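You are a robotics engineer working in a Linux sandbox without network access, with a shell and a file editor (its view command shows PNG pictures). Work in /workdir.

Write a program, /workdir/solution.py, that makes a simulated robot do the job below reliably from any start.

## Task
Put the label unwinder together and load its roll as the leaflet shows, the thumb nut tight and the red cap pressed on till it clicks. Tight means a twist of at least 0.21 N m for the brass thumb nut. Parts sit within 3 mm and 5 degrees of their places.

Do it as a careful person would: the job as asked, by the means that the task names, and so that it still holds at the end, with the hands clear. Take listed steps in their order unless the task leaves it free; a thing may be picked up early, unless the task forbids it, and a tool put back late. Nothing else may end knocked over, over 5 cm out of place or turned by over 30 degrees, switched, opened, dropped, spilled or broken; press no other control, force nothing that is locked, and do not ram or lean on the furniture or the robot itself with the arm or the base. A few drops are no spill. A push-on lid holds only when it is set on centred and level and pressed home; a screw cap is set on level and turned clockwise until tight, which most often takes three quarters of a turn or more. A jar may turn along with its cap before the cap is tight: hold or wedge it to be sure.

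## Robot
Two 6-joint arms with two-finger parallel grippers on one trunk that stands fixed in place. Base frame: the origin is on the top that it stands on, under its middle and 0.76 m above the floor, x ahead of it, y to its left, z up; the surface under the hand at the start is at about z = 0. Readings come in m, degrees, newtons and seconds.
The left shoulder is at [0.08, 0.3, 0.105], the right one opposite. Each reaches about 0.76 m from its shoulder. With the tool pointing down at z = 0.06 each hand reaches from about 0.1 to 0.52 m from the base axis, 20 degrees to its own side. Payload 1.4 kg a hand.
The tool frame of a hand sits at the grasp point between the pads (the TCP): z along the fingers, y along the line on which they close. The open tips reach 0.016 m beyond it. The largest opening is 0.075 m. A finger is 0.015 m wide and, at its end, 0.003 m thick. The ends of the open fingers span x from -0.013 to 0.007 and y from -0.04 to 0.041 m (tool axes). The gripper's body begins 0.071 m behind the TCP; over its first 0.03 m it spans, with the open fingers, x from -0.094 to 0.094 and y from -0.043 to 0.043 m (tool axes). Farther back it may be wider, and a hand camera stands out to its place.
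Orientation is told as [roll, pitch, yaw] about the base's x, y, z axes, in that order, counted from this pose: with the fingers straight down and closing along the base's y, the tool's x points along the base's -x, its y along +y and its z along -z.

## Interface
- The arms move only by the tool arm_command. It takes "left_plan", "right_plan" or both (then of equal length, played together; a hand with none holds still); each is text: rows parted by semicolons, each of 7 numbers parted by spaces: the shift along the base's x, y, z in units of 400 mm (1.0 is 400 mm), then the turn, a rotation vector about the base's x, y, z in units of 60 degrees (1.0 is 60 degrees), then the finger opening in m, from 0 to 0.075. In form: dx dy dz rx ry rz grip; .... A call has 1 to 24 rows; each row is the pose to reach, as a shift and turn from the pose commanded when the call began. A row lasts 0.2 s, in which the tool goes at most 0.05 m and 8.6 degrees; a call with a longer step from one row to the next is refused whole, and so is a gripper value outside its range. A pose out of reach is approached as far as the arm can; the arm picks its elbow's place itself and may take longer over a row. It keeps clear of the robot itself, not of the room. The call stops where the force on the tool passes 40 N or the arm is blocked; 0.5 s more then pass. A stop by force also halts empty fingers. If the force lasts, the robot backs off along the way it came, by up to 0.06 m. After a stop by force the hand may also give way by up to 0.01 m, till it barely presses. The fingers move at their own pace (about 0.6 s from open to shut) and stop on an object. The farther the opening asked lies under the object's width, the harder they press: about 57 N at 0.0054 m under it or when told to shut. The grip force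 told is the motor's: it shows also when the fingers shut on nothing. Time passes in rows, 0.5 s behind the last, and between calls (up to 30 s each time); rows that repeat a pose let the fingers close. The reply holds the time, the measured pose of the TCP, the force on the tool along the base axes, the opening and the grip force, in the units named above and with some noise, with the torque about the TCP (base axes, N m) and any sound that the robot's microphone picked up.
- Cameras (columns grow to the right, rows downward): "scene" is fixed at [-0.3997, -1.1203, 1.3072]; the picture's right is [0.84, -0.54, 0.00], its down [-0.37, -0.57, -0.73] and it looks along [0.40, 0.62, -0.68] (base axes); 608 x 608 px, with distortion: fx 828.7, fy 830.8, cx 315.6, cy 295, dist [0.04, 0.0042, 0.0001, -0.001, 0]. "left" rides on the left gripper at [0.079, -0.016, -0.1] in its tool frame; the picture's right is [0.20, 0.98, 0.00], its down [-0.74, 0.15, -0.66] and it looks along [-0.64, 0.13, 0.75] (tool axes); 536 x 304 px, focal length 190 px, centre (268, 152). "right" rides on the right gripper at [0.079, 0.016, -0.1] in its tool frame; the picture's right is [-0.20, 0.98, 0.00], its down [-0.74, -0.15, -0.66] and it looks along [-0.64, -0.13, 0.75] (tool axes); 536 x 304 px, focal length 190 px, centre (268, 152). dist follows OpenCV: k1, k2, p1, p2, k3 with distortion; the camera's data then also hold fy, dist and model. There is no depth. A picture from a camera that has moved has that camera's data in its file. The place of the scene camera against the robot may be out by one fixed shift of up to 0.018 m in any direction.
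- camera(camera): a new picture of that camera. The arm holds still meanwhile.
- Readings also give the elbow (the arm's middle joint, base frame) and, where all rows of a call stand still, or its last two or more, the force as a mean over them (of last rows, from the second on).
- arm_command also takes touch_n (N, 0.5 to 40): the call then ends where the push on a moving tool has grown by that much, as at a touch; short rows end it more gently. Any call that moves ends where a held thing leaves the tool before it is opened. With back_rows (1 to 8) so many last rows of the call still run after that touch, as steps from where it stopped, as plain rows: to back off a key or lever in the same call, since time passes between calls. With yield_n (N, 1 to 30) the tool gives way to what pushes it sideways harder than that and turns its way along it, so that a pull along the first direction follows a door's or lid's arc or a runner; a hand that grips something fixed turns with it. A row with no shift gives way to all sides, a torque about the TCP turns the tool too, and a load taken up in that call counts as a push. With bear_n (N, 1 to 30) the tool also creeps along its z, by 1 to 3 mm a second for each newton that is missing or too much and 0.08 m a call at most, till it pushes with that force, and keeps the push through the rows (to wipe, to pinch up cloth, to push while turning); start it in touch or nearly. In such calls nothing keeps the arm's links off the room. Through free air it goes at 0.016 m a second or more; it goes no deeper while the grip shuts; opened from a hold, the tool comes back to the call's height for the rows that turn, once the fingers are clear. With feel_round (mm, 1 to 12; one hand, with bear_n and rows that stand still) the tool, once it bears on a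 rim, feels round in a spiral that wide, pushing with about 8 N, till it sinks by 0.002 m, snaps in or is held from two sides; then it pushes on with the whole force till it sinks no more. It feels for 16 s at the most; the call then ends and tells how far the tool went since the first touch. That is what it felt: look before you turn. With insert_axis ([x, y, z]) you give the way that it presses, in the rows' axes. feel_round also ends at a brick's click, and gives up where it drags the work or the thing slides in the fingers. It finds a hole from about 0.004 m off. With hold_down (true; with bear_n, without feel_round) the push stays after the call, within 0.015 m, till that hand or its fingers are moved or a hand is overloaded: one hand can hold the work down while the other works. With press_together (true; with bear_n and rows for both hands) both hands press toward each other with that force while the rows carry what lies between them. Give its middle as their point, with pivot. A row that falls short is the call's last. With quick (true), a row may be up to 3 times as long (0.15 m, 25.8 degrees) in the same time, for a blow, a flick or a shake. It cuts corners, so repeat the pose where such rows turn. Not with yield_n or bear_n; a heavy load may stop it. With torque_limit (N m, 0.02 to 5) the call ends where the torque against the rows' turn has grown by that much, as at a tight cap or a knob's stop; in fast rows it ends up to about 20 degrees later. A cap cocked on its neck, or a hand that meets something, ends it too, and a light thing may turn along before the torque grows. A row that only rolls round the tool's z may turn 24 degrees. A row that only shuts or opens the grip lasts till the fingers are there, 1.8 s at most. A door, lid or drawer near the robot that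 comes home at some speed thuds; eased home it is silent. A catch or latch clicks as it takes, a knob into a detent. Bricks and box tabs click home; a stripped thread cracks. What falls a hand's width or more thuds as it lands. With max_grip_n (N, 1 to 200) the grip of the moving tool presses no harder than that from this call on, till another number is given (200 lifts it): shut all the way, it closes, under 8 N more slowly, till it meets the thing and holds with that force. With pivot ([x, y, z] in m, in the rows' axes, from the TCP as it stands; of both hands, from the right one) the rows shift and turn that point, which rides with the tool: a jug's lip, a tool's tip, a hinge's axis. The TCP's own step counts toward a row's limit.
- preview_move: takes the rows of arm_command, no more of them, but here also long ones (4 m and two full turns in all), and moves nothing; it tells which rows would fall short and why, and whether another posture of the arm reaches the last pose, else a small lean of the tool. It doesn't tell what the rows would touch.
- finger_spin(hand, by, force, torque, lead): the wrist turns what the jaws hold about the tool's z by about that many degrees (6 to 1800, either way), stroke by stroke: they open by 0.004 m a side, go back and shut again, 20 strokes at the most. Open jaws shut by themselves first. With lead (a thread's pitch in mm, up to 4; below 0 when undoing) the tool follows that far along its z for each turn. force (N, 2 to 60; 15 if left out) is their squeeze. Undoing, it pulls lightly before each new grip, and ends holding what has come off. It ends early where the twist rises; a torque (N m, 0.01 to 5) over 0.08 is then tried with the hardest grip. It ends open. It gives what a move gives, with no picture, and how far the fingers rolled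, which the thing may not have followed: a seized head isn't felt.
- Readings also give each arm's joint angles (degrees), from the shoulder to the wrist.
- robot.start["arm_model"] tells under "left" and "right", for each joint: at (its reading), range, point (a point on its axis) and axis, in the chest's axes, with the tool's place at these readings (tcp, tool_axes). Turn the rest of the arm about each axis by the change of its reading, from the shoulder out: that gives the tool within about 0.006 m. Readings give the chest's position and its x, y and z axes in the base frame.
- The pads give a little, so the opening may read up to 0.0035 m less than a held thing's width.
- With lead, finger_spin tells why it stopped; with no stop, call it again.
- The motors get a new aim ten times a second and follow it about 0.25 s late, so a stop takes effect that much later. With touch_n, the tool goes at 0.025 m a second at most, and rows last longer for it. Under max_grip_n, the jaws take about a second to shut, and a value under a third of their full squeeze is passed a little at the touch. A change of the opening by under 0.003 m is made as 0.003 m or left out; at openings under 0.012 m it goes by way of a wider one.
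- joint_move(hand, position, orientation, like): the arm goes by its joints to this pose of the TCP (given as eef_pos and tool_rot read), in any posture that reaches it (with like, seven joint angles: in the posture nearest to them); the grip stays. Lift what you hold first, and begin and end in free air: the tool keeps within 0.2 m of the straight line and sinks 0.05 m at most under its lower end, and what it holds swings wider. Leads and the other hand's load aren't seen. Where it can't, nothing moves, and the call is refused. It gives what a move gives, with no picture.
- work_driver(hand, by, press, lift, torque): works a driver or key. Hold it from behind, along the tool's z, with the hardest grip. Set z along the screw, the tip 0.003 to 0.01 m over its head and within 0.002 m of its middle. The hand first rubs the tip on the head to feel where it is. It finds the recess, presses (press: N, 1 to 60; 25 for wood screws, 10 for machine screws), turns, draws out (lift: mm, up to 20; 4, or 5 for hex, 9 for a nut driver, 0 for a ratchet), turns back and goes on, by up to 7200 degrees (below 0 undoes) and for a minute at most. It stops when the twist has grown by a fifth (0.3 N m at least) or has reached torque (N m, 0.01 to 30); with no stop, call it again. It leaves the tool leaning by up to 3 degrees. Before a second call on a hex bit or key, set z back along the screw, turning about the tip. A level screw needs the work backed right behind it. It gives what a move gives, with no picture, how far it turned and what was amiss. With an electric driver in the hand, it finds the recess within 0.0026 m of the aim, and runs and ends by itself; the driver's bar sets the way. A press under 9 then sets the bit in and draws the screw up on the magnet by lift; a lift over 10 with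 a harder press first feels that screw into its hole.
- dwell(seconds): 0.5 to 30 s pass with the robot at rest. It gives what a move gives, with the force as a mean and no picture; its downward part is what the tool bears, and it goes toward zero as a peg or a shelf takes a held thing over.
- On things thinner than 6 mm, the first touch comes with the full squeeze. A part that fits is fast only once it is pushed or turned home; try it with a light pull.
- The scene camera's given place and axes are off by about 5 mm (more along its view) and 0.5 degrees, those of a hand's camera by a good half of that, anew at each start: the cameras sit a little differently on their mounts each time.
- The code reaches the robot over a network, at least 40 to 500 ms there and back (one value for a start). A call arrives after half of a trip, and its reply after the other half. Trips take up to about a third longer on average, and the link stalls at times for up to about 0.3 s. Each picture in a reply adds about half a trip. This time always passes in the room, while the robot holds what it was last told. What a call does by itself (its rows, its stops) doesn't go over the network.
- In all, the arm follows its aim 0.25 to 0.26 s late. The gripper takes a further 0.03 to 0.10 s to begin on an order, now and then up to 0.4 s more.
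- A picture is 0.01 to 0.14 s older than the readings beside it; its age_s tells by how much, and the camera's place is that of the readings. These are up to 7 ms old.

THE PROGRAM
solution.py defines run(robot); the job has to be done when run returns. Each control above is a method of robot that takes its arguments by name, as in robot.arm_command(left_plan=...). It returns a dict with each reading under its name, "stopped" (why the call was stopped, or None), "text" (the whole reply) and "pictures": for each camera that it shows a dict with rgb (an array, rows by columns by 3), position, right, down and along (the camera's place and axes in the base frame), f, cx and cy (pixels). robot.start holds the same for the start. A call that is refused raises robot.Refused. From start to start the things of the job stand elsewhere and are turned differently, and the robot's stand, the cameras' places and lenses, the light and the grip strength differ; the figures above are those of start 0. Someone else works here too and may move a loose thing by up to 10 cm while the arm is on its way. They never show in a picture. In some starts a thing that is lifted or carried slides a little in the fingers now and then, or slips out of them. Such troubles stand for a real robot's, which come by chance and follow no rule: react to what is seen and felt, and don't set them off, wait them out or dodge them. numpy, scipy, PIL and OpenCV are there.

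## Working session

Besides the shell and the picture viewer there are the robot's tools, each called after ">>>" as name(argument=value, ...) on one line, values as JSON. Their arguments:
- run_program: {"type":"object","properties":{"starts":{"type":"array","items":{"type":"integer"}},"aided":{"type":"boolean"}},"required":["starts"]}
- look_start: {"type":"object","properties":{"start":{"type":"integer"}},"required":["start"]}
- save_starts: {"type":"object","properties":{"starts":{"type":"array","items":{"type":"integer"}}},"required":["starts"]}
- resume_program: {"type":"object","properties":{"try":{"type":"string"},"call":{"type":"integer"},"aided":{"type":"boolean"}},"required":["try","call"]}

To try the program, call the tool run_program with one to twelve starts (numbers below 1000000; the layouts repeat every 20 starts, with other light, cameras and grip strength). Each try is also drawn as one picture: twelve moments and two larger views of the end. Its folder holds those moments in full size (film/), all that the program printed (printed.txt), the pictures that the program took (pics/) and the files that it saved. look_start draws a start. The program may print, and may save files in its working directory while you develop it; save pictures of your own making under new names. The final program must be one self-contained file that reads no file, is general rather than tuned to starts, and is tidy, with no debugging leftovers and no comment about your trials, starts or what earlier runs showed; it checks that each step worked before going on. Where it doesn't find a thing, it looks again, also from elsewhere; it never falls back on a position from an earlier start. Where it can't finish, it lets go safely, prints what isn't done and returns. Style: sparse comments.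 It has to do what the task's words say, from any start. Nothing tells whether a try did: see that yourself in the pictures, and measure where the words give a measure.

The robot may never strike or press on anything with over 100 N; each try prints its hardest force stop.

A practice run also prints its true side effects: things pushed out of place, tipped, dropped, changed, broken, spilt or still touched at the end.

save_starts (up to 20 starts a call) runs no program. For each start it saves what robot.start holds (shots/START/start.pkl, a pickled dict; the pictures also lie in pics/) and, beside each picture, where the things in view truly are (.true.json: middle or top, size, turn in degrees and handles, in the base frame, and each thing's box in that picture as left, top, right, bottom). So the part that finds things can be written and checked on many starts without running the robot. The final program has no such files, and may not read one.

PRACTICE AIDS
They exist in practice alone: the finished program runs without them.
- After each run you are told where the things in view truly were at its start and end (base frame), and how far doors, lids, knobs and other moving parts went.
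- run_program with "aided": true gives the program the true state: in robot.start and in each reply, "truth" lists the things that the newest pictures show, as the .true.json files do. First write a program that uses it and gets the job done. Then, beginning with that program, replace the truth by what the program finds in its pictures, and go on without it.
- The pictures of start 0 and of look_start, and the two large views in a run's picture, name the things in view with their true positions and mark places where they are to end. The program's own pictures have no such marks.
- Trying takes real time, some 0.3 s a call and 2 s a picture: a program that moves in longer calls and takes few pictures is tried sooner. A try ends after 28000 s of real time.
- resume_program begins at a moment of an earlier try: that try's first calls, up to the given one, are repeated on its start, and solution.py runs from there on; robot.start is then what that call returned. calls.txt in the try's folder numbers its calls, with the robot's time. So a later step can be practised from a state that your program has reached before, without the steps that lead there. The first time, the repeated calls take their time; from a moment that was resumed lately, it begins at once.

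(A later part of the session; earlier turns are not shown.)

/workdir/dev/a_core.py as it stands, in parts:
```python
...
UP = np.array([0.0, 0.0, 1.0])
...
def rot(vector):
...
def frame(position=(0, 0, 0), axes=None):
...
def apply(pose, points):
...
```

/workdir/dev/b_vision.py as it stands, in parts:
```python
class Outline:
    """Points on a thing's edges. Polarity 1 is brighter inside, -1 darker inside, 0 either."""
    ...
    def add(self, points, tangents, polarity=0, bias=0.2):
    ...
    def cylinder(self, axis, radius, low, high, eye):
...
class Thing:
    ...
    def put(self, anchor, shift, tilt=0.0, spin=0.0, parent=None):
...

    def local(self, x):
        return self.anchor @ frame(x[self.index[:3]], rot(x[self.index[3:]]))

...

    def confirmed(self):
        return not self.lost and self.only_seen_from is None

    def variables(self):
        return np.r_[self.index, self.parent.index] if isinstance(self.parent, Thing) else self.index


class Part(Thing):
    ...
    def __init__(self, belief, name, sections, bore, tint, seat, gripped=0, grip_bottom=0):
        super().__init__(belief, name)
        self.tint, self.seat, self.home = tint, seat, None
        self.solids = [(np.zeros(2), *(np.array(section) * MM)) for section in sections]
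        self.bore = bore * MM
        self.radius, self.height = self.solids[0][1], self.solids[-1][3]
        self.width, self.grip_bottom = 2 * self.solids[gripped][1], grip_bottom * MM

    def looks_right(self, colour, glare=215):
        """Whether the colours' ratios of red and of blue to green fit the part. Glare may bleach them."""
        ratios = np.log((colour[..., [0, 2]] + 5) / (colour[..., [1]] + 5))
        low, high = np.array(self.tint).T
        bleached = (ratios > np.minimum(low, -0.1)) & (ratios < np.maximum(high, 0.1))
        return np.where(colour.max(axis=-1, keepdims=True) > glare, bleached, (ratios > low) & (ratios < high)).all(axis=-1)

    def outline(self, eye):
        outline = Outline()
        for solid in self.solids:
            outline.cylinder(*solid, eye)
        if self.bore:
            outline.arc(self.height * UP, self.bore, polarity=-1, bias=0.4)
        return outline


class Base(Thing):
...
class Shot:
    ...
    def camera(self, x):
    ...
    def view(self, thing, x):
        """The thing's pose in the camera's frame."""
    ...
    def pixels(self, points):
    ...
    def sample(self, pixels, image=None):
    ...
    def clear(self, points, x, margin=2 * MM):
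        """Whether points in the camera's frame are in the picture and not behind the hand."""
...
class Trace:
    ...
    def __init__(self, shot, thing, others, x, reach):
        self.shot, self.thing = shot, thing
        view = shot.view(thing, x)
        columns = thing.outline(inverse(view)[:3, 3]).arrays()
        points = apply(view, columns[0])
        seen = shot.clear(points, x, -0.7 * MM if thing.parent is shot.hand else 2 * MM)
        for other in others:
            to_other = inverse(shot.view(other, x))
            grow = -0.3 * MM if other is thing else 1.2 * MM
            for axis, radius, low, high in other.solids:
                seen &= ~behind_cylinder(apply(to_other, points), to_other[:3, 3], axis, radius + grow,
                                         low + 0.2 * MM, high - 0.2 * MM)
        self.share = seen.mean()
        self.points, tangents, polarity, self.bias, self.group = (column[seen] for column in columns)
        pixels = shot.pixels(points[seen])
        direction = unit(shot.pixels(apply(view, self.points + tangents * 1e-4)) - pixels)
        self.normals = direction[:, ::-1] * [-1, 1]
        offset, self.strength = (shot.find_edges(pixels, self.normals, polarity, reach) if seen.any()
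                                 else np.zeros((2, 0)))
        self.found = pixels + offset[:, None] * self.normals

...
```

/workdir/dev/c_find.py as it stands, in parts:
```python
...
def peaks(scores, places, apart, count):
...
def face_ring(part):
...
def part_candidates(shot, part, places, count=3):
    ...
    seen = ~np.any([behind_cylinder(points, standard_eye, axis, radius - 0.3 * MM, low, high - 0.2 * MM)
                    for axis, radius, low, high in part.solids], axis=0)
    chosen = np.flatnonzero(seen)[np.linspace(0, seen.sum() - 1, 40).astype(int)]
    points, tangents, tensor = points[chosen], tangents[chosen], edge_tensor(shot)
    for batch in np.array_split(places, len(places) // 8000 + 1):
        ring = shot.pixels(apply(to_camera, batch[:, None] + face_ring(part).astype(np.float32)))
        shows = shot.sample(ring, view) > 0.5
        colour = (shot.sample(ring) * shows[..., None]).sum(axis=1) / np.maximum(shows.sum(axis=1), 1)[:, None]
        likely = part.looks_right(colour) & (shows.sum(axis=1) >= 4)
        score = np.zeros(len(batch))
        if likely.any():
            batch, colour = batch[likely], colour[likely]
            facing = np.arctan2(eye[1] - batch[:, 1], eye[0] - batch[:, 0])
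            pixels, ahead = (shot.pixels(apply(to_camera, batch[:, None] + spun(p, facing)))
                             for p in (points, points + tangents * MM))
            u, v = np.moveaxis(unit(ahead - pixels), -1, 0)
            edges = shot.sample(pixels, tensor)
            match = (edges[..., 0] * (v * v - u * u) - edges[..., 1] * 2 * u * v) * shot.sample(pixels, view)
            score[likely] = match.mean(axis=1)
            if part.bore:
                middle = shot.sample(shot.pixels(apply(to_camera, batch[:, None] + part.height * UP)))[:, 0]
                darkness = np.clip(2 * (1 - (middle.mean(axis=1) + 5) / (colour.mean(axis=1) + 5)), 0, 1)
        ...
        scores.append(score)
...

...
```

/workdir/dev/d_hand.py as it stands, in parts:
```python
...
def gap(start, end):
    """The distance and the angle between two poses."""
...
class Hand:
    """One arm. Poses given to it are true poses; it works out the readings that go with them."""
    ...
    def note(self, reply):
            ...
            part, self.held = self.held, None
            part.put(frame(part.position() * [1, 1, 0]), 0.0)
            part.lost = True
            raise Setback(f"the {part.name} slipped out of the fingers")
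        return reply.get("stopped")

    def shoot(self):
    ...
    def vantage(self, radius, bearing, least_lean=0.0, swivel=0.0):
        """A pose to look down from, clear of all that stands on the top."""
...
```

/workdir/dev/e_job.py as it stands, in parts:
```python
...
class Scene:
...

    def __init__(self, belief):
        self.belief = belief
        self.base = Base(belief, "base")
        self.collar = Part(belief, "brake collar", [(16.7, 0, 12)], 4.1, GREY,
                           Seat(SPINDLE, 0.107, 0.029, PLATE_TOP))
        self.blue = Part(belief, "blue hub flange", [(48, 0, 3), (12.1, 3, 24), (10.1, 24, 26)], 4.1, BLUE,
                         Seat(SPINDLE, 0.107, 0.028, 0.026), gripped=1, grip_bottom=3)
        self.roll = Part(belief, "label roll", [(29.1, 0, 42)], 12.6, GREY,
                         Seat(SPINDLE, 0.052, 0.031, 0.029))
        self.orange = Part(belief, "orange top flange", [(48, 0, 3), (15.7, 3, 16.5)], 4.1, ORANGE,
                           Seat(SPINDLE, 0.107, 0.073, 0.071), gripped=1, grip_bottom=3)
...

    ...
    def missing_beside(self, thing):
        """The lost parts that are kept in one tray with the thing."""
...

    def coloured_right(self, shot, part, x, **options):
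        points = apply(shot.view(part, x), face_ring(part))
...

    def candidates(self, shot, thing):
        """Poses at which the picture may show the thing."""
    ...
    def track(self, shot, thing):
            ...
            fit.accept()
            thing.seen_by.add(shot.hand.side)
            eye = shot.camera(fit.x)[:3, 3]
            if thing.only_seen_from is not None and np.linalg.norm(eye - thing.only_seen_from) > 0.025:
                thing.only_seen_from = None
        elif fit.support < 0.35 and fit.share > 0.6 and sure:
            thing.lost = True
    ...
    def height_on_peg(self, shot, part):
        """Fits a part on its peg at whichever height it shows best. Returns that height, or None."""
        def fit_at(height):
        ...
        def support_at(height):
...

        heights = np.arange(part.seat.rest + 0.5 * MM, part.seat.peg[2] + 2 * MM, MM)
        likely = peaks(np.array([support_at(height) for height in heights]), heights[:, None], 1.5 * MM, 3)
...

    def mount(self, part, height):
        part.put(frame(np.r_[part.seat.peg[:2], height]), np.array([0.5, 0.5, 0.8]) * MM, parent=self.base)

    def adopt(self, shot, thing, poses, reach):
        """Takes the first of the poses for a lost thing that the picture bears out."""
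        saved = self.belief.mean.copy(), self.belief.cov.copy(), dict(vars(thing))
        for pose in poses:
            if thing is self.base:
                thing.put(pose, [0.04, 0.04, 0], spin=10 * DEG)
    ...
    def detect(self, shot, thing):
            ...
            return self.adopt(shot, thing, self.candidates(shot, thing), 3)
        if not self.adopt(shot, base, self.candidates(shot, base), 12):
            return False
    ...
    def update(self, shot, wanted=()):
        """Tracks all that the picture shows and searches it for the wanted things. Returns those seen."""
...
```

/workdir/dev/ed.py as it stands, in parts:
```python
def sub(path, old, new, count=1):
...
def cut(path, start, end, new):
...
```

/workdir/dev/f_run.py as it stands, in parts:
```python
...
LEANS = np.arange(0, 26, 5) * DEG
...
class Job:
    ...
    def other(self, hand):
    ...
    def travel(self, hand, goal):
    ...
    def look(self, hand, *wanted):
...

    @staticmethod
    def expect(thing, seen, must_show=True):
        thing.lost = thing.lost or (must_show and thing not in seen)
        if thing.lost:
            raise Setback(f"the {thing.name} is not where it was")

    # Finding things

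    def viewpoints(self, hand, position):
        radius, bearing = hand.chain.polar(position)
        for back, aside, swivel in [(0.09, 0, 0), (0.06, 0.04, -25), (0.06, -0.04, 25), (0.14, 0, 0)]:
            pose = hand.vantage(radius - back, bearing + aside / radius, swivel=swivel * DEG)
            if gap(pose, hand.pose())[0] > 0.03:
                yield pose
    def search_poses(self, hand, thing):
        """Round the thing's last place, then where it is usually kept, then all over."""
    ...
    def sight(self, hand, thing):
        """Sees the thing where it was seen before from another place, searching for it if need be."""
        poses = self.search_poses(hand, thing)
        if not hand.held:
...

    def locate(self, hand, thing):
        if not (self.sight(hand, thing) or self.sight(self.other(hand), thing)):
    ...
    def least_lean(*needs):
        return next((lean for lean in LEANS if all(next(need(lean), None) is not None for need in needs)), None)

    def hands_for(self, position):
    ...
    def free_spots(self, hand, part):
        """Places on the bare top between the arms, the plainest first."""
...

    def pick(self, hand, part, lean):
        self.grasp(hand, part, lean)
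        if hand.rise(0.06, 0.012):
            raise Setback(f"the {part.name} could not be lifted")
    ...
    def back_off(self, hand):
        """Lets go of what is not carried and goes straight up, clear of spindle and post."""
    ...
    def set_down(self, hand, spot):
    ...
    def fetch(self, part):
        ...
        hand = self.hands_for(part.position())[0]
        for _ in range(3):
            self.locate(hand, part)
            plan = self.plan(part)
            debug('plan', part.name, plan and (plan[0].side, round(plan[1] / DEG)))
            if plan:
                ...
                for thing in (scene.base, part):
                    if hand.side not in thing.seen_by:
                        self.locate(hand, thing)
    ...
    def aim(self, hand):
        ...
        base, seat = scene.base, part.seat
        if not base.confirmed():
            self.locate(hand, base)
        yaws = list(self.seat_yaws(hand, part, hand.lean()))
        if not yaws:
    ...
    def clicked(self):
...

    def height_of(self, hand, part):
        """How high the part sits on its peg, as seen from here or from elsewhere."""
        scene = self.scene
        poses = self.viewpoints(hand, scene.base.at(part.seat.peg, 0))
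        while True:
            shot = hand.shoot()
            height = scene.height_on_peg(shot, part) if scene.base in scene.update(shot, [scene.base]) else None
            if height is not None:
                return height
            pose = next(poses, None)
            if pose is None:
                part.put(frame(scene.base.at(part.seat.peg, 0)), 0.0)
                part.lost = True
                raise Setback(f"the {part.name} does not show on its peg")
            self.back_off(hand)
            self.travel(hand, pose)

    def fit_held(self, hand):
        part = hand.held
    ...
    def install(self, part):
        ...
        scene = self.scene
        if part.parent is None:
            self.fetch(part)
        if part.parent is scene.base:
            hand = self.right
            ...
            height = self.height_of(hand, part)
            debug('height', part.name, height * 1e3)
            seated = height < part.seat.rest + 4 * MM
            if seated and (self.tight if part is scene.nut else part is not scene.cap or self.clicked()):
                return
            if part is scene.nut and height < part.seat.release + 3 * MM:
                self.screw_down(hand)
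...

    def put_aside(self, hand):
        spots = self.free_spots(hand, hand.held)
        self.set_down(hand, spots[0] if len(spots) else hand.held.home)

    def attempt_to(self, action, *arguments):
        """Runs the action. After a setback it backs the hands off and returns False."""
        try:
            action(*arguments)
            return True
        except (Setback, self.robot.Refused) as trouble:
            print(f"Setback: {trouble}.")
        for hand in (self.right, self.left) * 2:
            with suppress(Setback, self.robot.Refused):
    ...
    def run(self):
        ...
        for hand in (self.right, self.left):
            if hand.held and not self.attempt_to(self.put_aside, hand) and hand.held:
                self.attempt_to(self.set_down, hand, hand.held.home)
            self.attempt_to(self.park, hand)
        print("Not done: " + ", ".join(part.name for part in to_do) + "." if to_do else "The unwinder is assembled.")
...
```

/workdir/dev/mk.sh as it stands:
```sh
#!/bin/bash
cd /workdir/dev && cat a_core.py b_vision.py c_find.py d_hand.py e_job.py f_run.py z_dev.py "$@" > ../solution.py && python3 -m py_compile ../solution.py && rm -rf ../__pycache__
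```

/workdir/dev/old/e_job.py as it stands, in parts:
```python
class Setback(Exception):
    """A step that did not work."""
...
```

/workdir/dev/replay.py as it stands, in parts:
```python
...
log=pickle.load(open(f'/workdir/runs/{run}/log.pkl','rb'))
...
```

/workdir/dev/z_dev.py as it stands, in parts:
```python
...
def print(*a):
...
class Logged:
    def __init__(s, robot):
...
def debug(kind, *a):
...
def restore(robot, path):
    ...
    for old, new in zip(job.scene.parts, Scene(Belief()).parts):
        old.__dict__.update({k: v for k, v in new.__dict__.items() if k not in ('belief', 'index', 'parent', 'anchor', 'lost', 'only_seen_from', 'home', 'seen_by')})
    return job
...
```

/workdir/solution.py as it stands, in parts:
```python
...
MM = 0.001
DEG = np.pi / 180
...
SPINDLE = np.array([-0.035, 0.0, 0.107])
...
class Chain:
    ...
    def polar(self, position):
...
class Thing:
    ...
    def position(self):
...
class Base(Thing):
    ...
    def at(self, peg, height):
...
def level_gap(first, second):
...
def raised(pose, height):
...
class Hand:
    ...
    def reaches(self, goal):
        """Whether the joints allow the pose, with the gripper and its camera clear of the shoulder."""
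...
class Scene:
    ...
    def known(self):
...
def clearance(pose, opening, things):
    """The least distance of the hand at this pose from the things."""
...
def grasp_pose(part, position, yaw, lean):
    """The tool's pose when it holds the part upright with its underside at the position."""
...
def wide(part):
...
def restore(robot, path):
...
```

```bash
cd /workdir/runs/018_start15 && awk -F'[# ]' '($2>=50 && $2<=93)' debug.txt | grep -E "flange|Setback" | grep -v "cand" | cut -c1-140 | head -24; echo; cd ../018_start16;  awk -F'[# ]' '($2>=170 && $2<=215)' debug.txt | grep -E "base|Setback" | cut -c1-130 | head -30
```

```text
#59 adopt orange top flange OK sup 0.99 sh 1.00 su 2.3 re 3.0 [374.1 194.4   3.4] true [0.387, 0.217, 0.013] 0
#63 track orange top flange OK sup 0.99 sh 0.74 su 2.4 re 5.1 [371.3 200.8   4.2] true [0.387, 0.217, 0.013] 0
#63 adopt blue hub flange OK sup 0.94 sh 1.00 su 0.5 re 3.0 [243.8 204.4   3.7] true [0.259, 0.218, 0.017] 0
#65 track blue hub flange FAIL sup 0.91 sh 1.00 su 2.1 re 2.5 [242.9 204.7   3.8] true [0.259, 0.218, 0.017] 0
#67 adopt blue hub flange OK sup 0.97 sh 1.00 su 0.7 re 3.0 [243.4 202.4   3.2] true [0.259, 0.218, 0.017] 0
#69 track blue hub flange FAIL sup 0.91 sh 1.00 su 2.0 re 3.4 [241.7 205.1   3.4] true [0.259, 0.218, 0.017] 0
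#71 track orange top flange OK sup 1.00 sh 1.00 su 3.0 re 2.5 [370.4 200.6   5. ] true [0.387, 0.217, 0.013] 0
#78 adopt blue hub flange OK sup 0.94 sh 1.00 su 1.2 re 3.0 [240.6 204.7   3.9] true [0.259, 0.218, 0.017] 0
#81 track blue hub flange FAIL sup 0.88 sh 1.00 su 1.3 re 3.7 [241.1 207.6   4.1] true [0.259, 0.218, 0.017] 0
#81 track orange top flange OK sup 1.00 sh 1.00 su 0.9 re 2.5 [370.  203.    5.1] true [0.387, 0.217, 0.013] 0
#83 track orange top flange OK sup 0.97 sh 1.00 su 2.2 re 4.1 [369.4 208.1   5.1] true [0.387, 0.217, 0.013] 0
#85 track orange top flange OK sup 0.96 sh 1.00 su 2.3 re 3.0 [369.4 210.1   5.1] true [0.387, 0.217, 0.013] 0
#88 track orange top flange OK sup 0.94 sh 1.00 su 1.9 re 2.6 [377.4 209.8   4.5] true [0.387, 0.217, 0.013] 0
#93 adopt blue hub flange OK sup 0.93 sh 0.98 su 0.3 re 3.0 [250.4 212.7   4.8] true [0.259, 0.218, 0.017] 0

#170 track base OK sup 0.98 sh 0.60 su 0.8 re 2.5 [330.  -45.8   0. ] true [0.337, -0.051, 0.053] 0
#174 track base OK sup 1.00 sh 0.43 su 2.4 re 3.1 [330.1 -45.9   0. ] true [0.337, -0.051, 0.053] 0
#187 track base FAIL sup 0.67 sh 0.21 su 0.6 re 2.5 [330.1 -45.8   0. ] true [0.337, -0.051, 0.053] 0
#189 adopt base FAIL sup 0.48 sh 0.89 su 2.2 re 12.0 [573.   82.2   0. ] true [0.337, -0.051, 0.053] 0
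#189 adopt base FAIL sup 0.90 sh 0.41 su 0.3 re 12.0 [ 387.2 -410.1    0. ] true [0.337, -0.051, 0.053] 0
#189 adopt base FAIL sup 0.55 sh 0.58 su 0.9 re 12.0 [331.   10.3   0. ] true [0.337, -0.051, 0.053] 0
#189 adopt base FAIL sup 0.44 sh 0.57 su 0.8 re 12.0 [539.5  37.3   0. ] true [0.337, -0.051, 0.053] 0
#191 adopt base FAIL sup 0.42 sh 0.91 su 6.5 re 12.0 [578.   74.9   0. ] true [0.337, -0.051, 0.053] 0
#191 adopt base FAIL sup 0.45 sh 0.83 su 2.0 re 12.0 [539.   33.6   0. ] true [0.337, -0.051, 0.053] 0
#191 adopt base FAIL sup 0.28 sh 0.25 su 0.6 re 12.0 [359.4  35.2   0. ] true [0.337, -0.051, 0.053] 0
#191 adopt base FAIL sup 0.19 sh 0.37 su 0.8 re 12.0 [345.5 -24.6   0. ] true [0.337, -0.051, 0.053] 0
#193 adopt base FAIL sup 0.99 sh 0.38 su 0.2 re 12.0 [375.  229.2   0. ] true [0.337, -0.051, 0.053] 0
#193 adopt base FAIL sup 0.68 sh 0.52 su 0.2 re 12.0 [573.6  90.3   0. ] true [0.337, -0.051, 0.053] 0
#193 adopt base FAIL sup 0.65 sh 0.40 su 0.2 re 12.0 [418.7 265.3   0. ] true [0.337, -0.051, 0.053] 0
#193 adopt base FAIL sup 0.64 sh 0.74 su 0.7 re 12.0 [ 387.1 -411.8    0. ] true [0.337, -0.051, 0.053] 0
#195 adopt base FAIL sup 0.69 sh 0.74 su 0.4 re 12.0 [569.9  75.5   0. ] true [0.337, -0.051, 0.053] 0
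#195 adopt base FAIL sup 0.97 sh 0.36 su 0.3 re 12.0 [376.1 232.5   0. ] true [0.337, -0.051, 0.053] 0
#195 adopt base FAIL sup 0.71 sh 0.51 su 0.4 re 12.0 [531.7  33.9   0. ] true [0.337, -0.051, 0.053] 0
#195 adopt base FAIL sup 0.84 sh 0.38 su 0.5 re 12.0 [ 386.3 -386.6    0. ] true [0.337, -0.051, 0.053] 0
#197 adopt base FAIL sup 1.00 sh 0.33 su 0.7 re 12.0 [329.7 -43.9   0. ] true [0.337, -0.051, 0.053] 0
#197 adopt base FAIL sup 0.91 sh 0.38 su 0.4 re 12.0 [549.3  80.4   0. ] true [0.337, -0.051, 0.053] 0
#197 adopt base FAIL sup 0.67 sh 0.43 su 0.6 re 12.0 [270.7 240.    0. ] true [0.337, -0.051, 0.053] 0
#197 adopt base FAIL sup 1.00 sh 0.27 su 0.4 re 12.0 [591.4  42.4   0. ] true [0.337, -0.051, 0.053] 0
#199 adopt base FAIL sup 0.53 sh 0.72 su 3.7 re 12.0 [560.6  75.5   0. ] true [0.337, -0.051, 0.053] 0
#199 adopt base FAIL sup 1.00 sh 0.38 su 0.5 re 12.0 [329.2 -45.4   0. ] true [0.337, -0.051, 0.053] 0
#199 adopt base FAIL sup 0.71 sh 0.54 su 1.4 re 12.0 [271.9 -43.7   0. ] true [0.337, -0.051, 0.053] 0
#199 adopt base FAIL sup 0.51 sh 0.62 su 0.4 re 12.0 [-181.7 -167.8    0. ] true [0.337, -0.051, 0.053] 0
#201 adopt base OK sup 0.99 sh 0.86 su 1.6 re 12.0 [329.7 -43.7   0. ] true [0.337, -0.051, 0.053] 0
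#201 adopt base OK sup 1.00 sh 0.87 su 0.7 re 2.0 [329.5 -43.3   0. ] true [0.337, -0.051, 0.053] 0
#203 track base OK sup 0.97 sh 0.30 su 2.7 re 2.6 [329.8 -45.1   0. ] true [0.337, -0.051, 0.053] 0
```

```bash
cd /workdir/runs/018_start18 && awk -F'[# ]' '($2>=385 && $2<=500)' debug.txt | grep -E "roller|Setback" | awk '!/cand/ || $5>0.3' | cut -c1-140 | head -24; echo; cd ../018_start4;  awk -F'[# ]' '($2>=385 && $2<=408)' debug.txt | grep -E "roller|Setback|STOP [^N]" | cut -c1-190 | head -20; tail -4 ../018_start19/debug.txt | cut -c1-150
```

```text
#388 track guide roller OK sup 0.97 sh 1.00 su 0.7 re 2.5 [ 482.9 -621.4    5.2] true [0.472, -0.625, 0.029] 0
#388 plan guide roller ('right', 20)
#390 track guide roller FAIL sup 0.56 sh 1.00 su 2.2 re 2.9 [ 483.2 -621.4    5.2] true [0.472, -0.625, 0.029] 0
#394 cand guide roller 0.68 [ 0.484 -0.624  0.004] False
#394 cand guide roller 0.31 [ 0.281 -0.76   0.004] False
#394 adopt guide roller OK sup 0.99 sh 1.00 su 0.2 re 3.0 [ 484.3 -622.6    3.7] true [0.472, -0.625, 0.029] 0
#397 cand guide roller 0.37 [ 0.585 -0.019  0.004] False
#397 cand guide roller 0.33 [ 0.049 -0.297  0.004] False
#397 cand guide roller 0.31 [ 0.055 -0.279  0.004] False
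#401 cand guide roller 0.32 [ 0.455 -0.072  0.004] False
#405 cand guide roller 0.37 [0.393 0.216 0.004] False
#411 cand guide roller 0.36 [-0.022  0.032  0.004] False
#417 cand guide roller 0.34 [0.689 0.258 0.004] False
#419 cand guide roller 0.4 [ 0.075 -0.285  0.004] False
#421 cand guide roller 0.32 [ 0.567 -0.02   0.004] False
#425 cand guide roller 0.69 [ 0.486 -0.622  0.004] False
#425 cand guide roller 0.31 [ 0.283 -0.759  0.004] False
#425 adopt guide roller OK sup 0.98 sh 1.00 su 0.2 re 3.0 [ 485.2 -621.1    4.6] true [0.472, -0.625, 0.029] 0
#428 cand guide roller 0.38 [ 0.585 -0.019  0.004] False
#428 cand guide roller 0.33 [ 0.056 -0.279  0.004] False
#428 cand guide roller 0.32 [ 0.048 -0.299  0.004] False
#436 cand guide roller 0.37 [0.394 0.216 0.004] False
#449 cand guide roller 0.35 [0.691 0.257 0.004] False
#451 cand guide roller 0.42 [ 0.075 -0.286  0.004] False

#386 track guide roller OK sup 0.91 sh 1.00 su 2.9 re 2.5 [ 291.5 -637.2    5.4] true [0.299, -0.63, 0.029] 0
#389 track guide roller OK sup 0.86 sh 1.00 su 2.2 re 2.5 [ 291.1 -636.9    5.6] true [0.299, -0.63, 0.029] 0
#391 track guide roller OK sup 0.78 sh 0.80 su 1.7 re 0.0 [ 292.  -636.     5.5] true [0.299, -0.63, 0.029] 0 inhand [ 2.3 -0.4 28.9] [-0.3  0.9]
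#391 held guide roller [ 2.3 -0.4 28.9] dx [-0.5 -0.4 -0.4] [-0.3  0.9  0. ] op 0.021 28.1 F [ 0.1 -0.3  1.1]
#393 track guide roller OK sup 0.76 sh 0.80 su 1.0 re 0.0 [ 291.1 -635.9   58.6] true [0.299, -0.629, 0.082] 1 inhand [ 2.1 -0.4 29.2] [-0.1  1.1]
#393 held guide roller [ 2.1 -0.4 29.2] dx [-0.3 -0.4 -0.7] [-0.1  1.1  0. ] op 0.021 28.4 F [-0.5 -0.1 -0.8]
#396 track guide roller OK sup 0.88 sh 0.80 su 0.9 re 0.0 [ 220.5 -200.9  112.5] true [0.226, -0.199, 0.136] 2 inhand [ 2.1 -0.4 29.1] [-0.1  1.2]
#396 aim guide roller [-1.4 -2.6 25.5] tilt [-0.   0.1] F [ 0.6 -0.3 -0.4] op 0.021
#398 track guide roller OK sup 0.87 sh 0.80 su 0.7 re 0.0 [ 222.1 -196.8   99. ] true [0.227, -0.195, 0.122] 2 inhand [ 2.2 -0.4 29.1] [-0.2  1.2]
#398 aim guide roller [ 0.3  1.5 12. ] tilt [-0.3 -0.2] F [ 0.2 -0.1  1.1] op 0.021
#400 track guide roller OK sup 0.85 sh 0.80 su 0.6 re 0.0 [ 221.1 -198.3   92.6] true [0.226, -0.196, 0.116] 2 inhand [ 2.2 -0.4 29.1] [-0.2  1.2]
#400 aim guide roller [-0.7  0.   5.6] tilt [0.1 0. ] F [ 1.   0.  -0.4] op 0.021
#402 track guide roller OK sup 0.91 sh 0.80 su 0.4 re 0.0 [ 221.3 -198.1   92.7] true [0.227, -0.196, 0.116] 2 inhand [ 2.2 -0.5 29.1] [-0.2  1.2]
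#402 aim guide roller [-0.5  0.3  5.7] tilt [0.1 0. ] F [-0.4 -0.4 -0.3] op 0.021
#406 arm_command {} t 633.0 F [1.5, 0.2, 0.8] M [0.03, 0.06, -0.03] op 0.0055 47.1 STOP stopped in row 1 (right hand): the held thing left the tool; the commanded pose is now the measured on
#398 height red cap 79.54
CHECKPOINT red 398
The unwinder is assembled.
cpu 27.108422685
```

```bash
cd /workdir/runs && for s in 11 14; do grep -h "collar FAIL" 018_start$s/debug.txt | cut -c1-140; done; grep -h " peg " 018_start*/debug.txt | awk '{print}' | grep -E "collar|blue" | cut -c1-130; cd 018_start15; python3 - <<'E'
import cv2,numpy as np,glob,re
for f in sorted(glob.glob('fit_*flange.jpg'))[:12]:
        im=cv2.imread(f).astype(float)
        g=(im[...,1]>200)&(im[...,0]<120)&(im[...,2]<120)
        ys,xs=np.nonzero(g)
        if len(xs)<50: continue
        (cx,cy),(a,b),ang=cv2.fitEllipse(cv2.convexHull(np.c_[xs,ys].astype(np.float32)))
        pts=cv2.ellipse2Poly((int(cx),int(cy)),(int(a*.36),int(b*.36)),int(ang),0,360,45)
        c=np.median(im[pts[:,1],pts[:,0]],axis=0)[::-1]; c=255*(c/255)**(1/.7)
        print(f,c.round(), np.log((c[[0,2]]+5)/(c[1]+5)).round(2))
E
cd ../018_start16; ls fit_*collar*; python3 -c "
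import cv2,numpy as np,glob
f=sorted(glob.glob('fit_*collar.jpg'))
import re
ns=[int(l.split()[0][1:]) for l in open('debug.txt') if ' peg brake' in l]
ims=[cv2.imread('fit_%03d_collar.jpg'%n)[100:520,500:1100] for n in ns]
cv2.imwrite('/workdir/pics/tmp.png',np.hstack(ims))"
```

```text
#31 track brake collar FAIL sup 0.06 sh 1.00 su 0.5 re 2.5 [ 325.4 -494.2    5.6] true [0.316, -0.522, 0.01] 0
#30 track brake collar FAIL sup 0.09 sh 1.00 su 1.0 re 2.5 [ 329.1 -311.1    4.9] true [0.291, -0.323, 0.01] 0
#73 peg brake collar OK sup 0.97 sh 0.81 su 1.4 re 2.0 [ 287.6 -243.7   16.2] true [0.285, -0.244, 0.02] 0
#150 peg blue hub flange OK sup 0.94 sh 0.87 su 1.2 re 2.0 [ 293.9 -238.8   28. ] true [0.285, -0.244, 0.039] 0
#64 peg brake collar OK sup 0.98 sh 0.81 su 1.3 re 2.0 [250.3 -12.7  15. ] true [0.236, -0.01, 0.02] 0
#123 peg blue hub flange OK sup 0.97 sh 0.87 su 1.0 re 2.0 [246.2 -15.4  27.1] true [0.236, -0.01, 0.039] 0
#55 peg brake collar OK sup 0.95 sh 0.80 su 0.9 re 2.0 [ 185.7 -118.4   14.5] true [0.189, -0.114, 0.02] 0
#54 peg brake collar OK sup 0.94 sh 0.80 su 2.2 re 2.0 [301.3 -19.9  18.4] true [0.313, -0.025, 0.02] 0
#68 peg brake collar OK sup 0.98 sh 0.81 su 1.0 re 2.0 [300.8 -19.2  14.7] true [0.313, -0.026, 0.02] 0
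#138 peg blue hub flange OK sup 0.96 sh 0.87 su 2.4 re 2.0 [305.3 -19.8  27.4] true [0.313, -0.025, 0.039] 0
#62 peg brake collar OK sup 0.96 sh 0.80 su 2.1 re 2.0 [ 287.6 -288.1   17.6] true [0.293, -0.289, 0.02] 0
#139 peg blue hub flange OK sup 0.93 sh 0.88 su 2.4 re 2.0 [ 300.8 -286.    29. ] true [0.293, -0.289, 0.039] 0
#58 peg brake collar OK sup 0.94 sh 0.80 su 0.5 re 2.0 [172.4 -72.4  14.8] true [0.183, -0.072, 0.02] 0
#115 peg blue hub flange OK sup 0.95 sh 0.87 su 1.7 re 2.0 [175.  -72.5  27.6] true [0.184, -0.072, 0.039] 0
#57 peg brake collar OK sup 0.94 sh 0.81 su 2.5 re 2.0 [ 145.1 -124.5   17.3] true [0.154, -0.132, 0.02] 0
#116 peg blue hub flange OK sup 0.86 sh 0.77 su 1.6 re 2.0 [ 148.7 -126.2   27.4] true [0.155, -0.132, 0.039] 0
#61 peg brake collar OK sup 0.96 sh 0.80 su 1.7 re 2.0 [ 357.1 -194.9   17.9] true [0.333, -0.192, 0.02] 0
#136 peg blue hub flange OK sup 0.95 sh 0.88 su 3.1 re 2.0 [ 331.1 -194.1   28.8] true [0.333, -0.192, 0.039] 0
fit_065_flange.jpg [126. 139. 171.] [-0.09  0.2 ]
fit_069_flange.jpg [124. 135. 170.] [-0.08  0.23]
fit_081_flange.jpg [137. 153. 188.] [-0.1  0.2]
fit_097_flange.jpg [128. 142. 180.] [-0.1   0.23]
fit_103_flange.jpg [119. 131. 169.] [-0.09  0.24]
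fit_111_flange.jpg [130. 148. 179.] [-0.12  0.19]
fit_115_flange.jpg [133. 149. 189.] [-0.11  0.23]
fit_125_flange.jpg [119. 132. 170.] [-0.1   0.24]
fit_143_flange.jpg [136. 150. 193.] [-0.1   0.25]
fit_150_flange.jpg [115. 130. 158.] [-0.12  0.19]
fit_158_flange.jpg [125. 137. 170.] [-0.09  0.21]
fit_162_flange.jpg [129. 140. 179.] [-0.08  0.23]
fit_030_collar.jpg
fit_032_collar.jpg
fit_035_collar.jpg
fit_037_collar.jpg
fit_039_collar.jpg
fit_041_collar.jpg
fit_051_collar.jpg
fit_054_collar.jpg
fit_064_collar.jpg
fit_065_collar.jpg
fit_068_collar.jpg
```

View /workdir/pics/tmp.png

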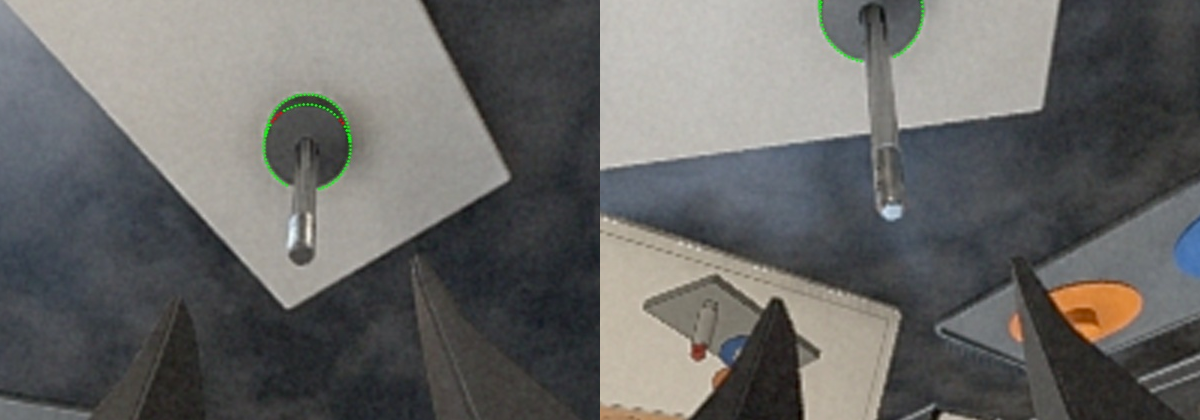

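```bash
cd /workdir/dev && cat > t18.py <<'E'
import os; os.chdir('/tmp/rp')
exec(open('/workdir/solution.py').read()); print=builtins.print
job=restore(None,'/workdir/runs/018_start14/state_hub.pkl'); h=job.right; s=job.scene; part=s.roll
pos=s.base.at(SPINDLE,part.seat.release); b=h.chain.polar(pos); print(b)
for lean in (4,5,5.5,6,8,10):
    out=[]
    for sw in (0,20,-20,40,-40,60,-60,80,-80):
        pose=grasp_pose(part,pos,b[1]+sw*DEG,lean*DEG)
        beside=[t for t in s.known() if t is not part and level_gap(t.position(),pos)>5*MM]
        out.append('%d:%.1f%s%s'%(sw,clearance(pose,wide(part),beside)*1e3,'+-'[not h.reaches(pose)],'+-'[not h.reaches(raised(pose,.091))]))
    print(lean,*out)
E
python3 t18.py
```

```text
(np.float64(0.34021593345985535), np.float64(0.9909684645223041))
4 0:11.4+- 20:11.4+- -20:11.4+- 40:11.4+- -40:11.4+- 60:11.4+- -60:11.4+- 80:11.4+- -80:11.4+-
5 0:11.2++ 20:11.2+- -20:11.2+- 40:11.2+- -40:11.2+- 60:11.2+- -60:11.2+- 80:11.2+- -80:11.2+-
5.5 0:11.1++ 20:11.1++ -20:11.1++ 40:11.1+- -40:11.1++ 60:11.1+- -60:11.1+- 80:11.1+- -80:11.1+-
6 0:11.0++ 20:11.0++ -20:11.0++ 40:11.0++ -40:11.0++ 60:11.0+- -60:11.0+- 80:11.0+- -80:11.0+-
8 0:11.8++ 20:11.8++ -20:11.8++ 40:11.8++ -40:11.8++ 60:11.8++ -60:11.8++ 80:11.8+- -80:11.8+-
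10 0:11.6++ 20:11.6++ -20:11.6++ 40:11.6++ -40:11.6++ 60:11.6++ -60:11.6++ 80:11.6+- -80:11.6+-
```

```bash
cd /workdir/runs/018_start16 && grep -E "^#(187|205|20[7-9]|21.|22.) track base" debug.txt | cut -c1-110; python3 -c "
import cv2,numpy as np,glob
ims=[cv2.resize(cv2.imread('fit_%03d_base.jpg'%n)[:700,300:1400],None,fx=.65,fy=.65,interpolation=cv2.INTER_AREA) for n in (187,205)]
cv2.imwrite('/workdir/pics/tmp.png',np.hstack(ims))"
```

```text
#187 track base FAIL sup 0.67 sh 0.21 su 0.6 re 2.5 [330.1 -45.8   0. ] true [0.337, -0.051, 0.053] 0
#205 track base FAIL sup 0.70 sh 0.20 su 0.6 re 2.5 [329.8 -45.2   0. ] true [0.337, -0.051, 0.053] 0
#221 track base OK sup 0.97 sh 0.30 su 2.7 re 2.6 [329.8 -45.    0. ] true [0.337, -0.051, 0.053] 0
#223 track base OK sup 0.89 sh 0.30 su 1.3 re 2.5 [330.  -45.5   0. ] true [0.337, -0.051, 0.053] 0
#225 track base OK sup 0.98 sh 0.43 su 2.2 re 2.5 [330.1 -45.4   0. ] true [0.337, -0.051, 0.053] 0
#227 track base OK sup 0.99 sh 0.42 su 0.8 re 2.5 [330.  -45.4   0. ] true [0.337, -0.051, 0.053] 0
#229 track base OK sup 0.97 sh 0.42 su 0.7 re 2.5 [330.  -45.4   0. ] true [0.337, -0.051, 0.053] 0
```

View /workdir/pics/tmp.png

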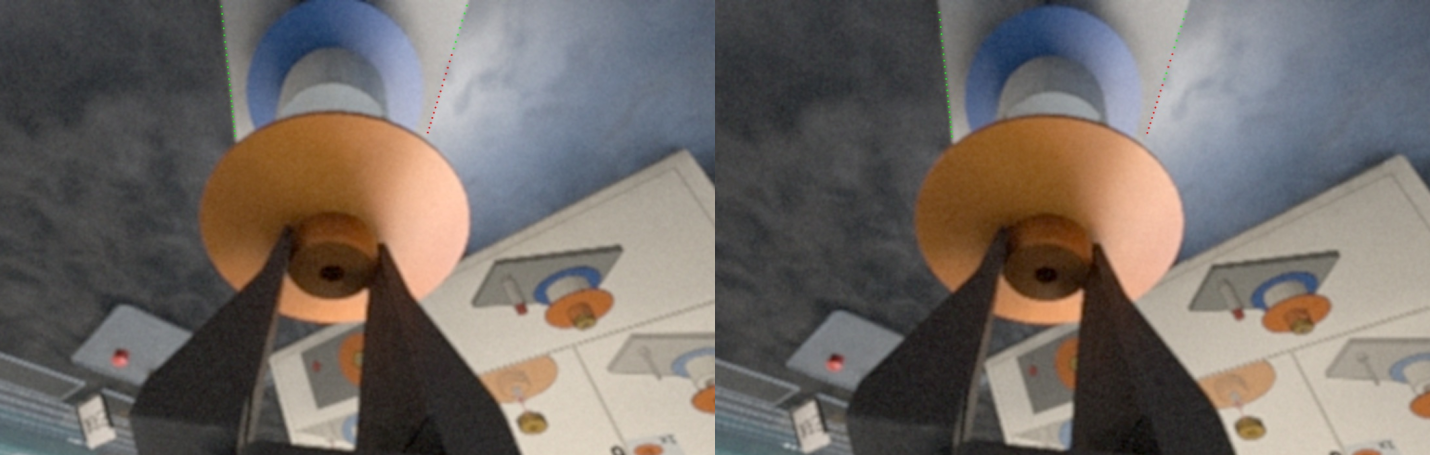

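```bash
cd /workdir/dev && python3 - <<'E'
from ed import *
# --- vision
cut('b_vision.py','    def confirmed(self):','    def variables','''    def confirmed(self, hand=None):
        return not self.lost and (hand.side in self.seen_by if hand else bool(self.seen_by))

''')
cut('b_vision.py','    def looks_right','    def outline(self, eye):\n        outline = Outline()\n        for solid','''    def looks_right(self, colour, bleached=False):
        """Whether the colours' ratios of red and of blue to green fit the part, perhaps bleached by glare."""
        ratios = np.log((colour[..., [0, 2]] + 5) / (colour[..., [1]] + 5))
        low, high = np.array(self.tint).T
        if bleached:
            low, high = np.minimum(low, -0.1), np.maximum(high, 0.1)
        return ((ratios > low) & (ratios < high)).all(axis=-1)

''')
sub('b_vision.py','''    def outline(self, eye):
        outline = Outline()
        for start, end in zip(self.corners''','''    def __init__(self, belief):
        super().__init__(belief, "base")
        self.top_flange = None

    def outline(self, eye):
        outline = Outline()
        if self.top_flange:
            _, radius, low, high = self.top_flange.solids[0]
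            outline.cylinder(SPINDLE, radius, low + self.top_flange.seat.rest, high + self.top_flange.seat.rest, eye)
        for start, end in zip(self.corners''')
sub('b_vision.py','grow = -0.3 * MM if other is thing else 1.2 * MM','grow = -0.3 * MM if thing in (other, other.parent) else 1.2 * MM')
sub('c_find.py','likely = part.looks_right(colour) & (','likely = part.looks_right(colour, bleached=True) & (')
sub('c_find.py','score[likely] = match.mean(axis=1)','score[likely] = match.mean(axis=1) * np.where(part.looks_right(colour), 1, 0.85)')
sub('e_job.py','Base(belief, "base")','Base(belief)')
cut('e_job.py','    def coloured_right','    def candidates','''    def coloured_right(self, shot, part, x, bleached):
        points = apply(shot.view(part, x), face_ring(part))
        seen = shot.clear(points, x)
        colours = shot.sample(shot.pixels(points[None]))[0, seen]
        return seen.sum() < 2 or part.looks_right(np.median(colours, axis=0), bleached)

    def convincing(self, shot, thing, fit, expected_here):
        if thing is self.base:
            enough = fit.support > 0.7 if expected_here else fit.support > 0.9 and fit.share > 0.55
        elif self.coloured_right(shot, thing, fit.x, bleached=False):
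            enough = fit.support > (0.5 if expected_here else 0.68)
        else:
            enough = (fit.support > (0.65 if expected_here else 0.85)
                      and self.coloured_right(shot, thing, fit.x, bleached=True))
        return enough and fit.surprise < 5

''')
sub('e_job.py','''            thing.seen_by.add(shot.hand.side)
            eye = shot.camera(fit.x)[:3, 3]
            if thing.only_seen_from is not None and np.linalg.norm(eye - thing.only_seen_from) > 0.025:
                thing.only_seen_from = None
''','''            if thing.only_seen_from is None or np.linalg.norm(shot.camera(fit.x)[:3, 3] - thing.only_seen_from) > 0.025:
                thing.only_seen_from = None
                thing.seen_by.add(shot.hand.side)
''')
cut('e_job.py','        heights = np.arange(part.seat.rest','    def mount','''        heights = np.arange(part.seat.rest, part.seat.peg[2] + 2 * MM, MM)
        likely = peaks(np.array([support_at(height) for height in heights]), heights[:, None], 1.5 * MM, 3)
        fit = fit_at(heights[max([0] + likely, key=lambda i: fit_at(heights[i]).support + 0.08 * (i == 0))])
        good = fit.support > 0.55 and self.coloured_right(shot, part, fit.x, bleached=True)
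        debug('peg', shot, part, fit, good, 2)
        return part.local(fit.x)[2, 3] if good else None

''')
sub('e_job.py','''    def adopt(self''','''    def settle(self, part):
        self.mount(part, part.seat.rest)
        if part in self.flanges:
            self.base.top_flange = part

    def adopt(self''')
cut('e_job.py','        if not self.adopt(shot, base, self.candidates(shot, base), 12):','        for pose in poses:\n            base.put','''        ways = [frame(axes=rot(UP * turn)) for turn in (0, np.pi)]
        options = [pose @ way for pose in self.candidates(shot, base) for way in ways[:2 if base.top_flange else 1]]
        if not self.adopt(shot, base, options, 12):
            return False
        poses, scores = [base.pose() @ way for way in ways], []
''')
# --- job
cut('f_run.py','    @staticmethod\n    def expect','    # Finding things','''    @staticmethod
    def expect(thing, seen, must_show=True):
        if thing.lost or (must_show and thing not in seen):
            thing.seen_by.clear()
            raise Setback(f"the {thing.name} is not where it was")

''')
cut('f_run.py','''        for back, aside, swivel in [(0.09, 0, 0)''','            if gap(pose, hand.pose())','''        for back, aside in [(0.09, 0), (0.06, 0.04), (0.06, -0.04), (0.14, 0), (0.02, 0)]:
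            near = np.clip(radius - back, 0.12, 0.36)
            pose = hand.vantage(near, bearing + aside / radius, swivel=-np.arctan2(aside, max(radius - near, 0) + 0.03))
''')
cut('f_run.py','        poses = self.search_poses(hand, thing)','    def locate','''        search = self.search_poses(hand, thing)
        nearby = None if thing.lost else self.viewpoints(hand, thing.position())
        if not hand.held:
            hand.grip = Hand.OPEN
        for _ in range(40):
            pose = None if thing.lost else next(nearby, None)
            if pose is None:
                thing.lost, pose = True, next(search, None)
            if pose is None:
                break
            self.travel(hand, pose)
            if thing in self.look(hand, *(self.scene.missing_beside(thing) or [thing])):
                if thing.confirmed(hand):
                    return True
                nearby = self.viewpoints(hand, thing.position())
        return False

''')
sub('f_run.py','if hand.side not in thing.seen_by:','if not thing.confirmed(hand):')
sub('f_run.py','''        if not base.confirmed():
            self.locate(hand, base)
        yaws =''','''        if not base.confirmed(hand):
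            self.locate(hand, base)
        yaws =''')
sub('f_run.py','''        return next((lean for lean in LEANS if all(next(need(lean), None) is not None for need in needs)), None)
''','''        """The least lean that has a yaw for each need, also if the part turns a little between the pads."""
        return next((lean for lean in LEANS if all(next(need(lean + more * DEG), None) is not None
                                                   for need in needs for more in (-2, 0, 2))), None)
''')
cut('f_run.py','    def put_aside','    def attempt_to','''    def put_aside(self, hand):
        """Sets the held part down where it was taken from, or else on the bare top."""
        def first_reached(spots):
            return next((spot for spot in spots if any(True for _ in self.yaws(hand, part, spot, hand.lean(), (0, 0.06)))),
                        None)

        part = hand.held
        spot = first_reached([part.taken_from])
        spot = first_reached(self.free_spots(hand, part)) if spot is None else spot
        self.set_down(hand, part.home if spot is None else spot)

''')
sub('f_run.py','''    def pick(self, hand, part, lean):
''','''    def pick(self, hand, part, lean):
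        part.taken_from = part.position()
''')
sub('b_vision.py','self.tint, self.seat, self.home = tint, seat, None','self.tint, self.seat, self.home, self.taken_from = tint, seat, None, None')
sub('z_dev.py',"'home', 'seen_by')","'home', 'seen_by', 'taken_from')")
sub('f_run.py','''            if hand.held and not self.attempt_to(self.put_aside, hand) and hand.held:
                self.attempt_to(self.set_down, hand, hand.held.home)
''','''            for _ in range(3):
                if hand.held:
                    self.attempt_to(self.put_aside, hand)
''')
cut('f_run.py','    def height_of','    def fit_held','''    def height_of(self, hand, part):
        """How high the part sits on its peg, as seen from here or from elsewhere. None if it is not on it."""
        scene = self.scene
        poses = self.viewpoints(hand, scene.base.at(part.seat.peg, 0))
        while True:
            shot = hand.shoot()
            height = scene.height_on_peg(shot, part) if scene.base in scene.update(shot, [scene.base]) else None
            pose = next(poses, None) if height is None else None
            if pose is None:
                break
            self.back_off(hand)
            self.travel(hand, pose)
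        if height is None:
            part.lose(scene.base.at(part.seat.peg, 0))
        return height

''')
sub('b_vision.py','''    def local(self, x):''','''    def lose(self, place):
        self.put(frame(place * [1, 1, 0]), 0.0)
        self.lost = True

    def local(self, x):''')
sub('d_hand.py','''            part.put(frame(part.position() * [1, 1, 0]), 0.0)
            part.lost = True
''','''            part.lose(part.position())
''')
sub('f_run.py','''        if part.parent is None:
            self.fetch(part)
''','''        if part.lost and part.taken_from is not None and level_gap(part.position(), scene.base.at(part.seat.peg, 0)) < 0.03:
            self.locate(self.right, scene.base)
            self.height_of(self.right, part)
        if part.parent is None:
            self.fetch(part)
''')
sub('f_run.py','''            debug('height', part.name, height * 1e3)
''','''            if height is None:
                raise Setback(f"the {part.name} does not show on its peg")
            debug('height', part.name, height * 1e3)
''')
sub('f_run.py','''self.clicked()):
                return
''','''self.clicked()):
                return scene.settle(part)
''')
E
./mk.sh x0.py && python3 replay.py 018_start3 60 | tail -2 | cut -c1-120
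```

```text
CHECKPOINT brake 57
DIVERGED at 61 camera
```

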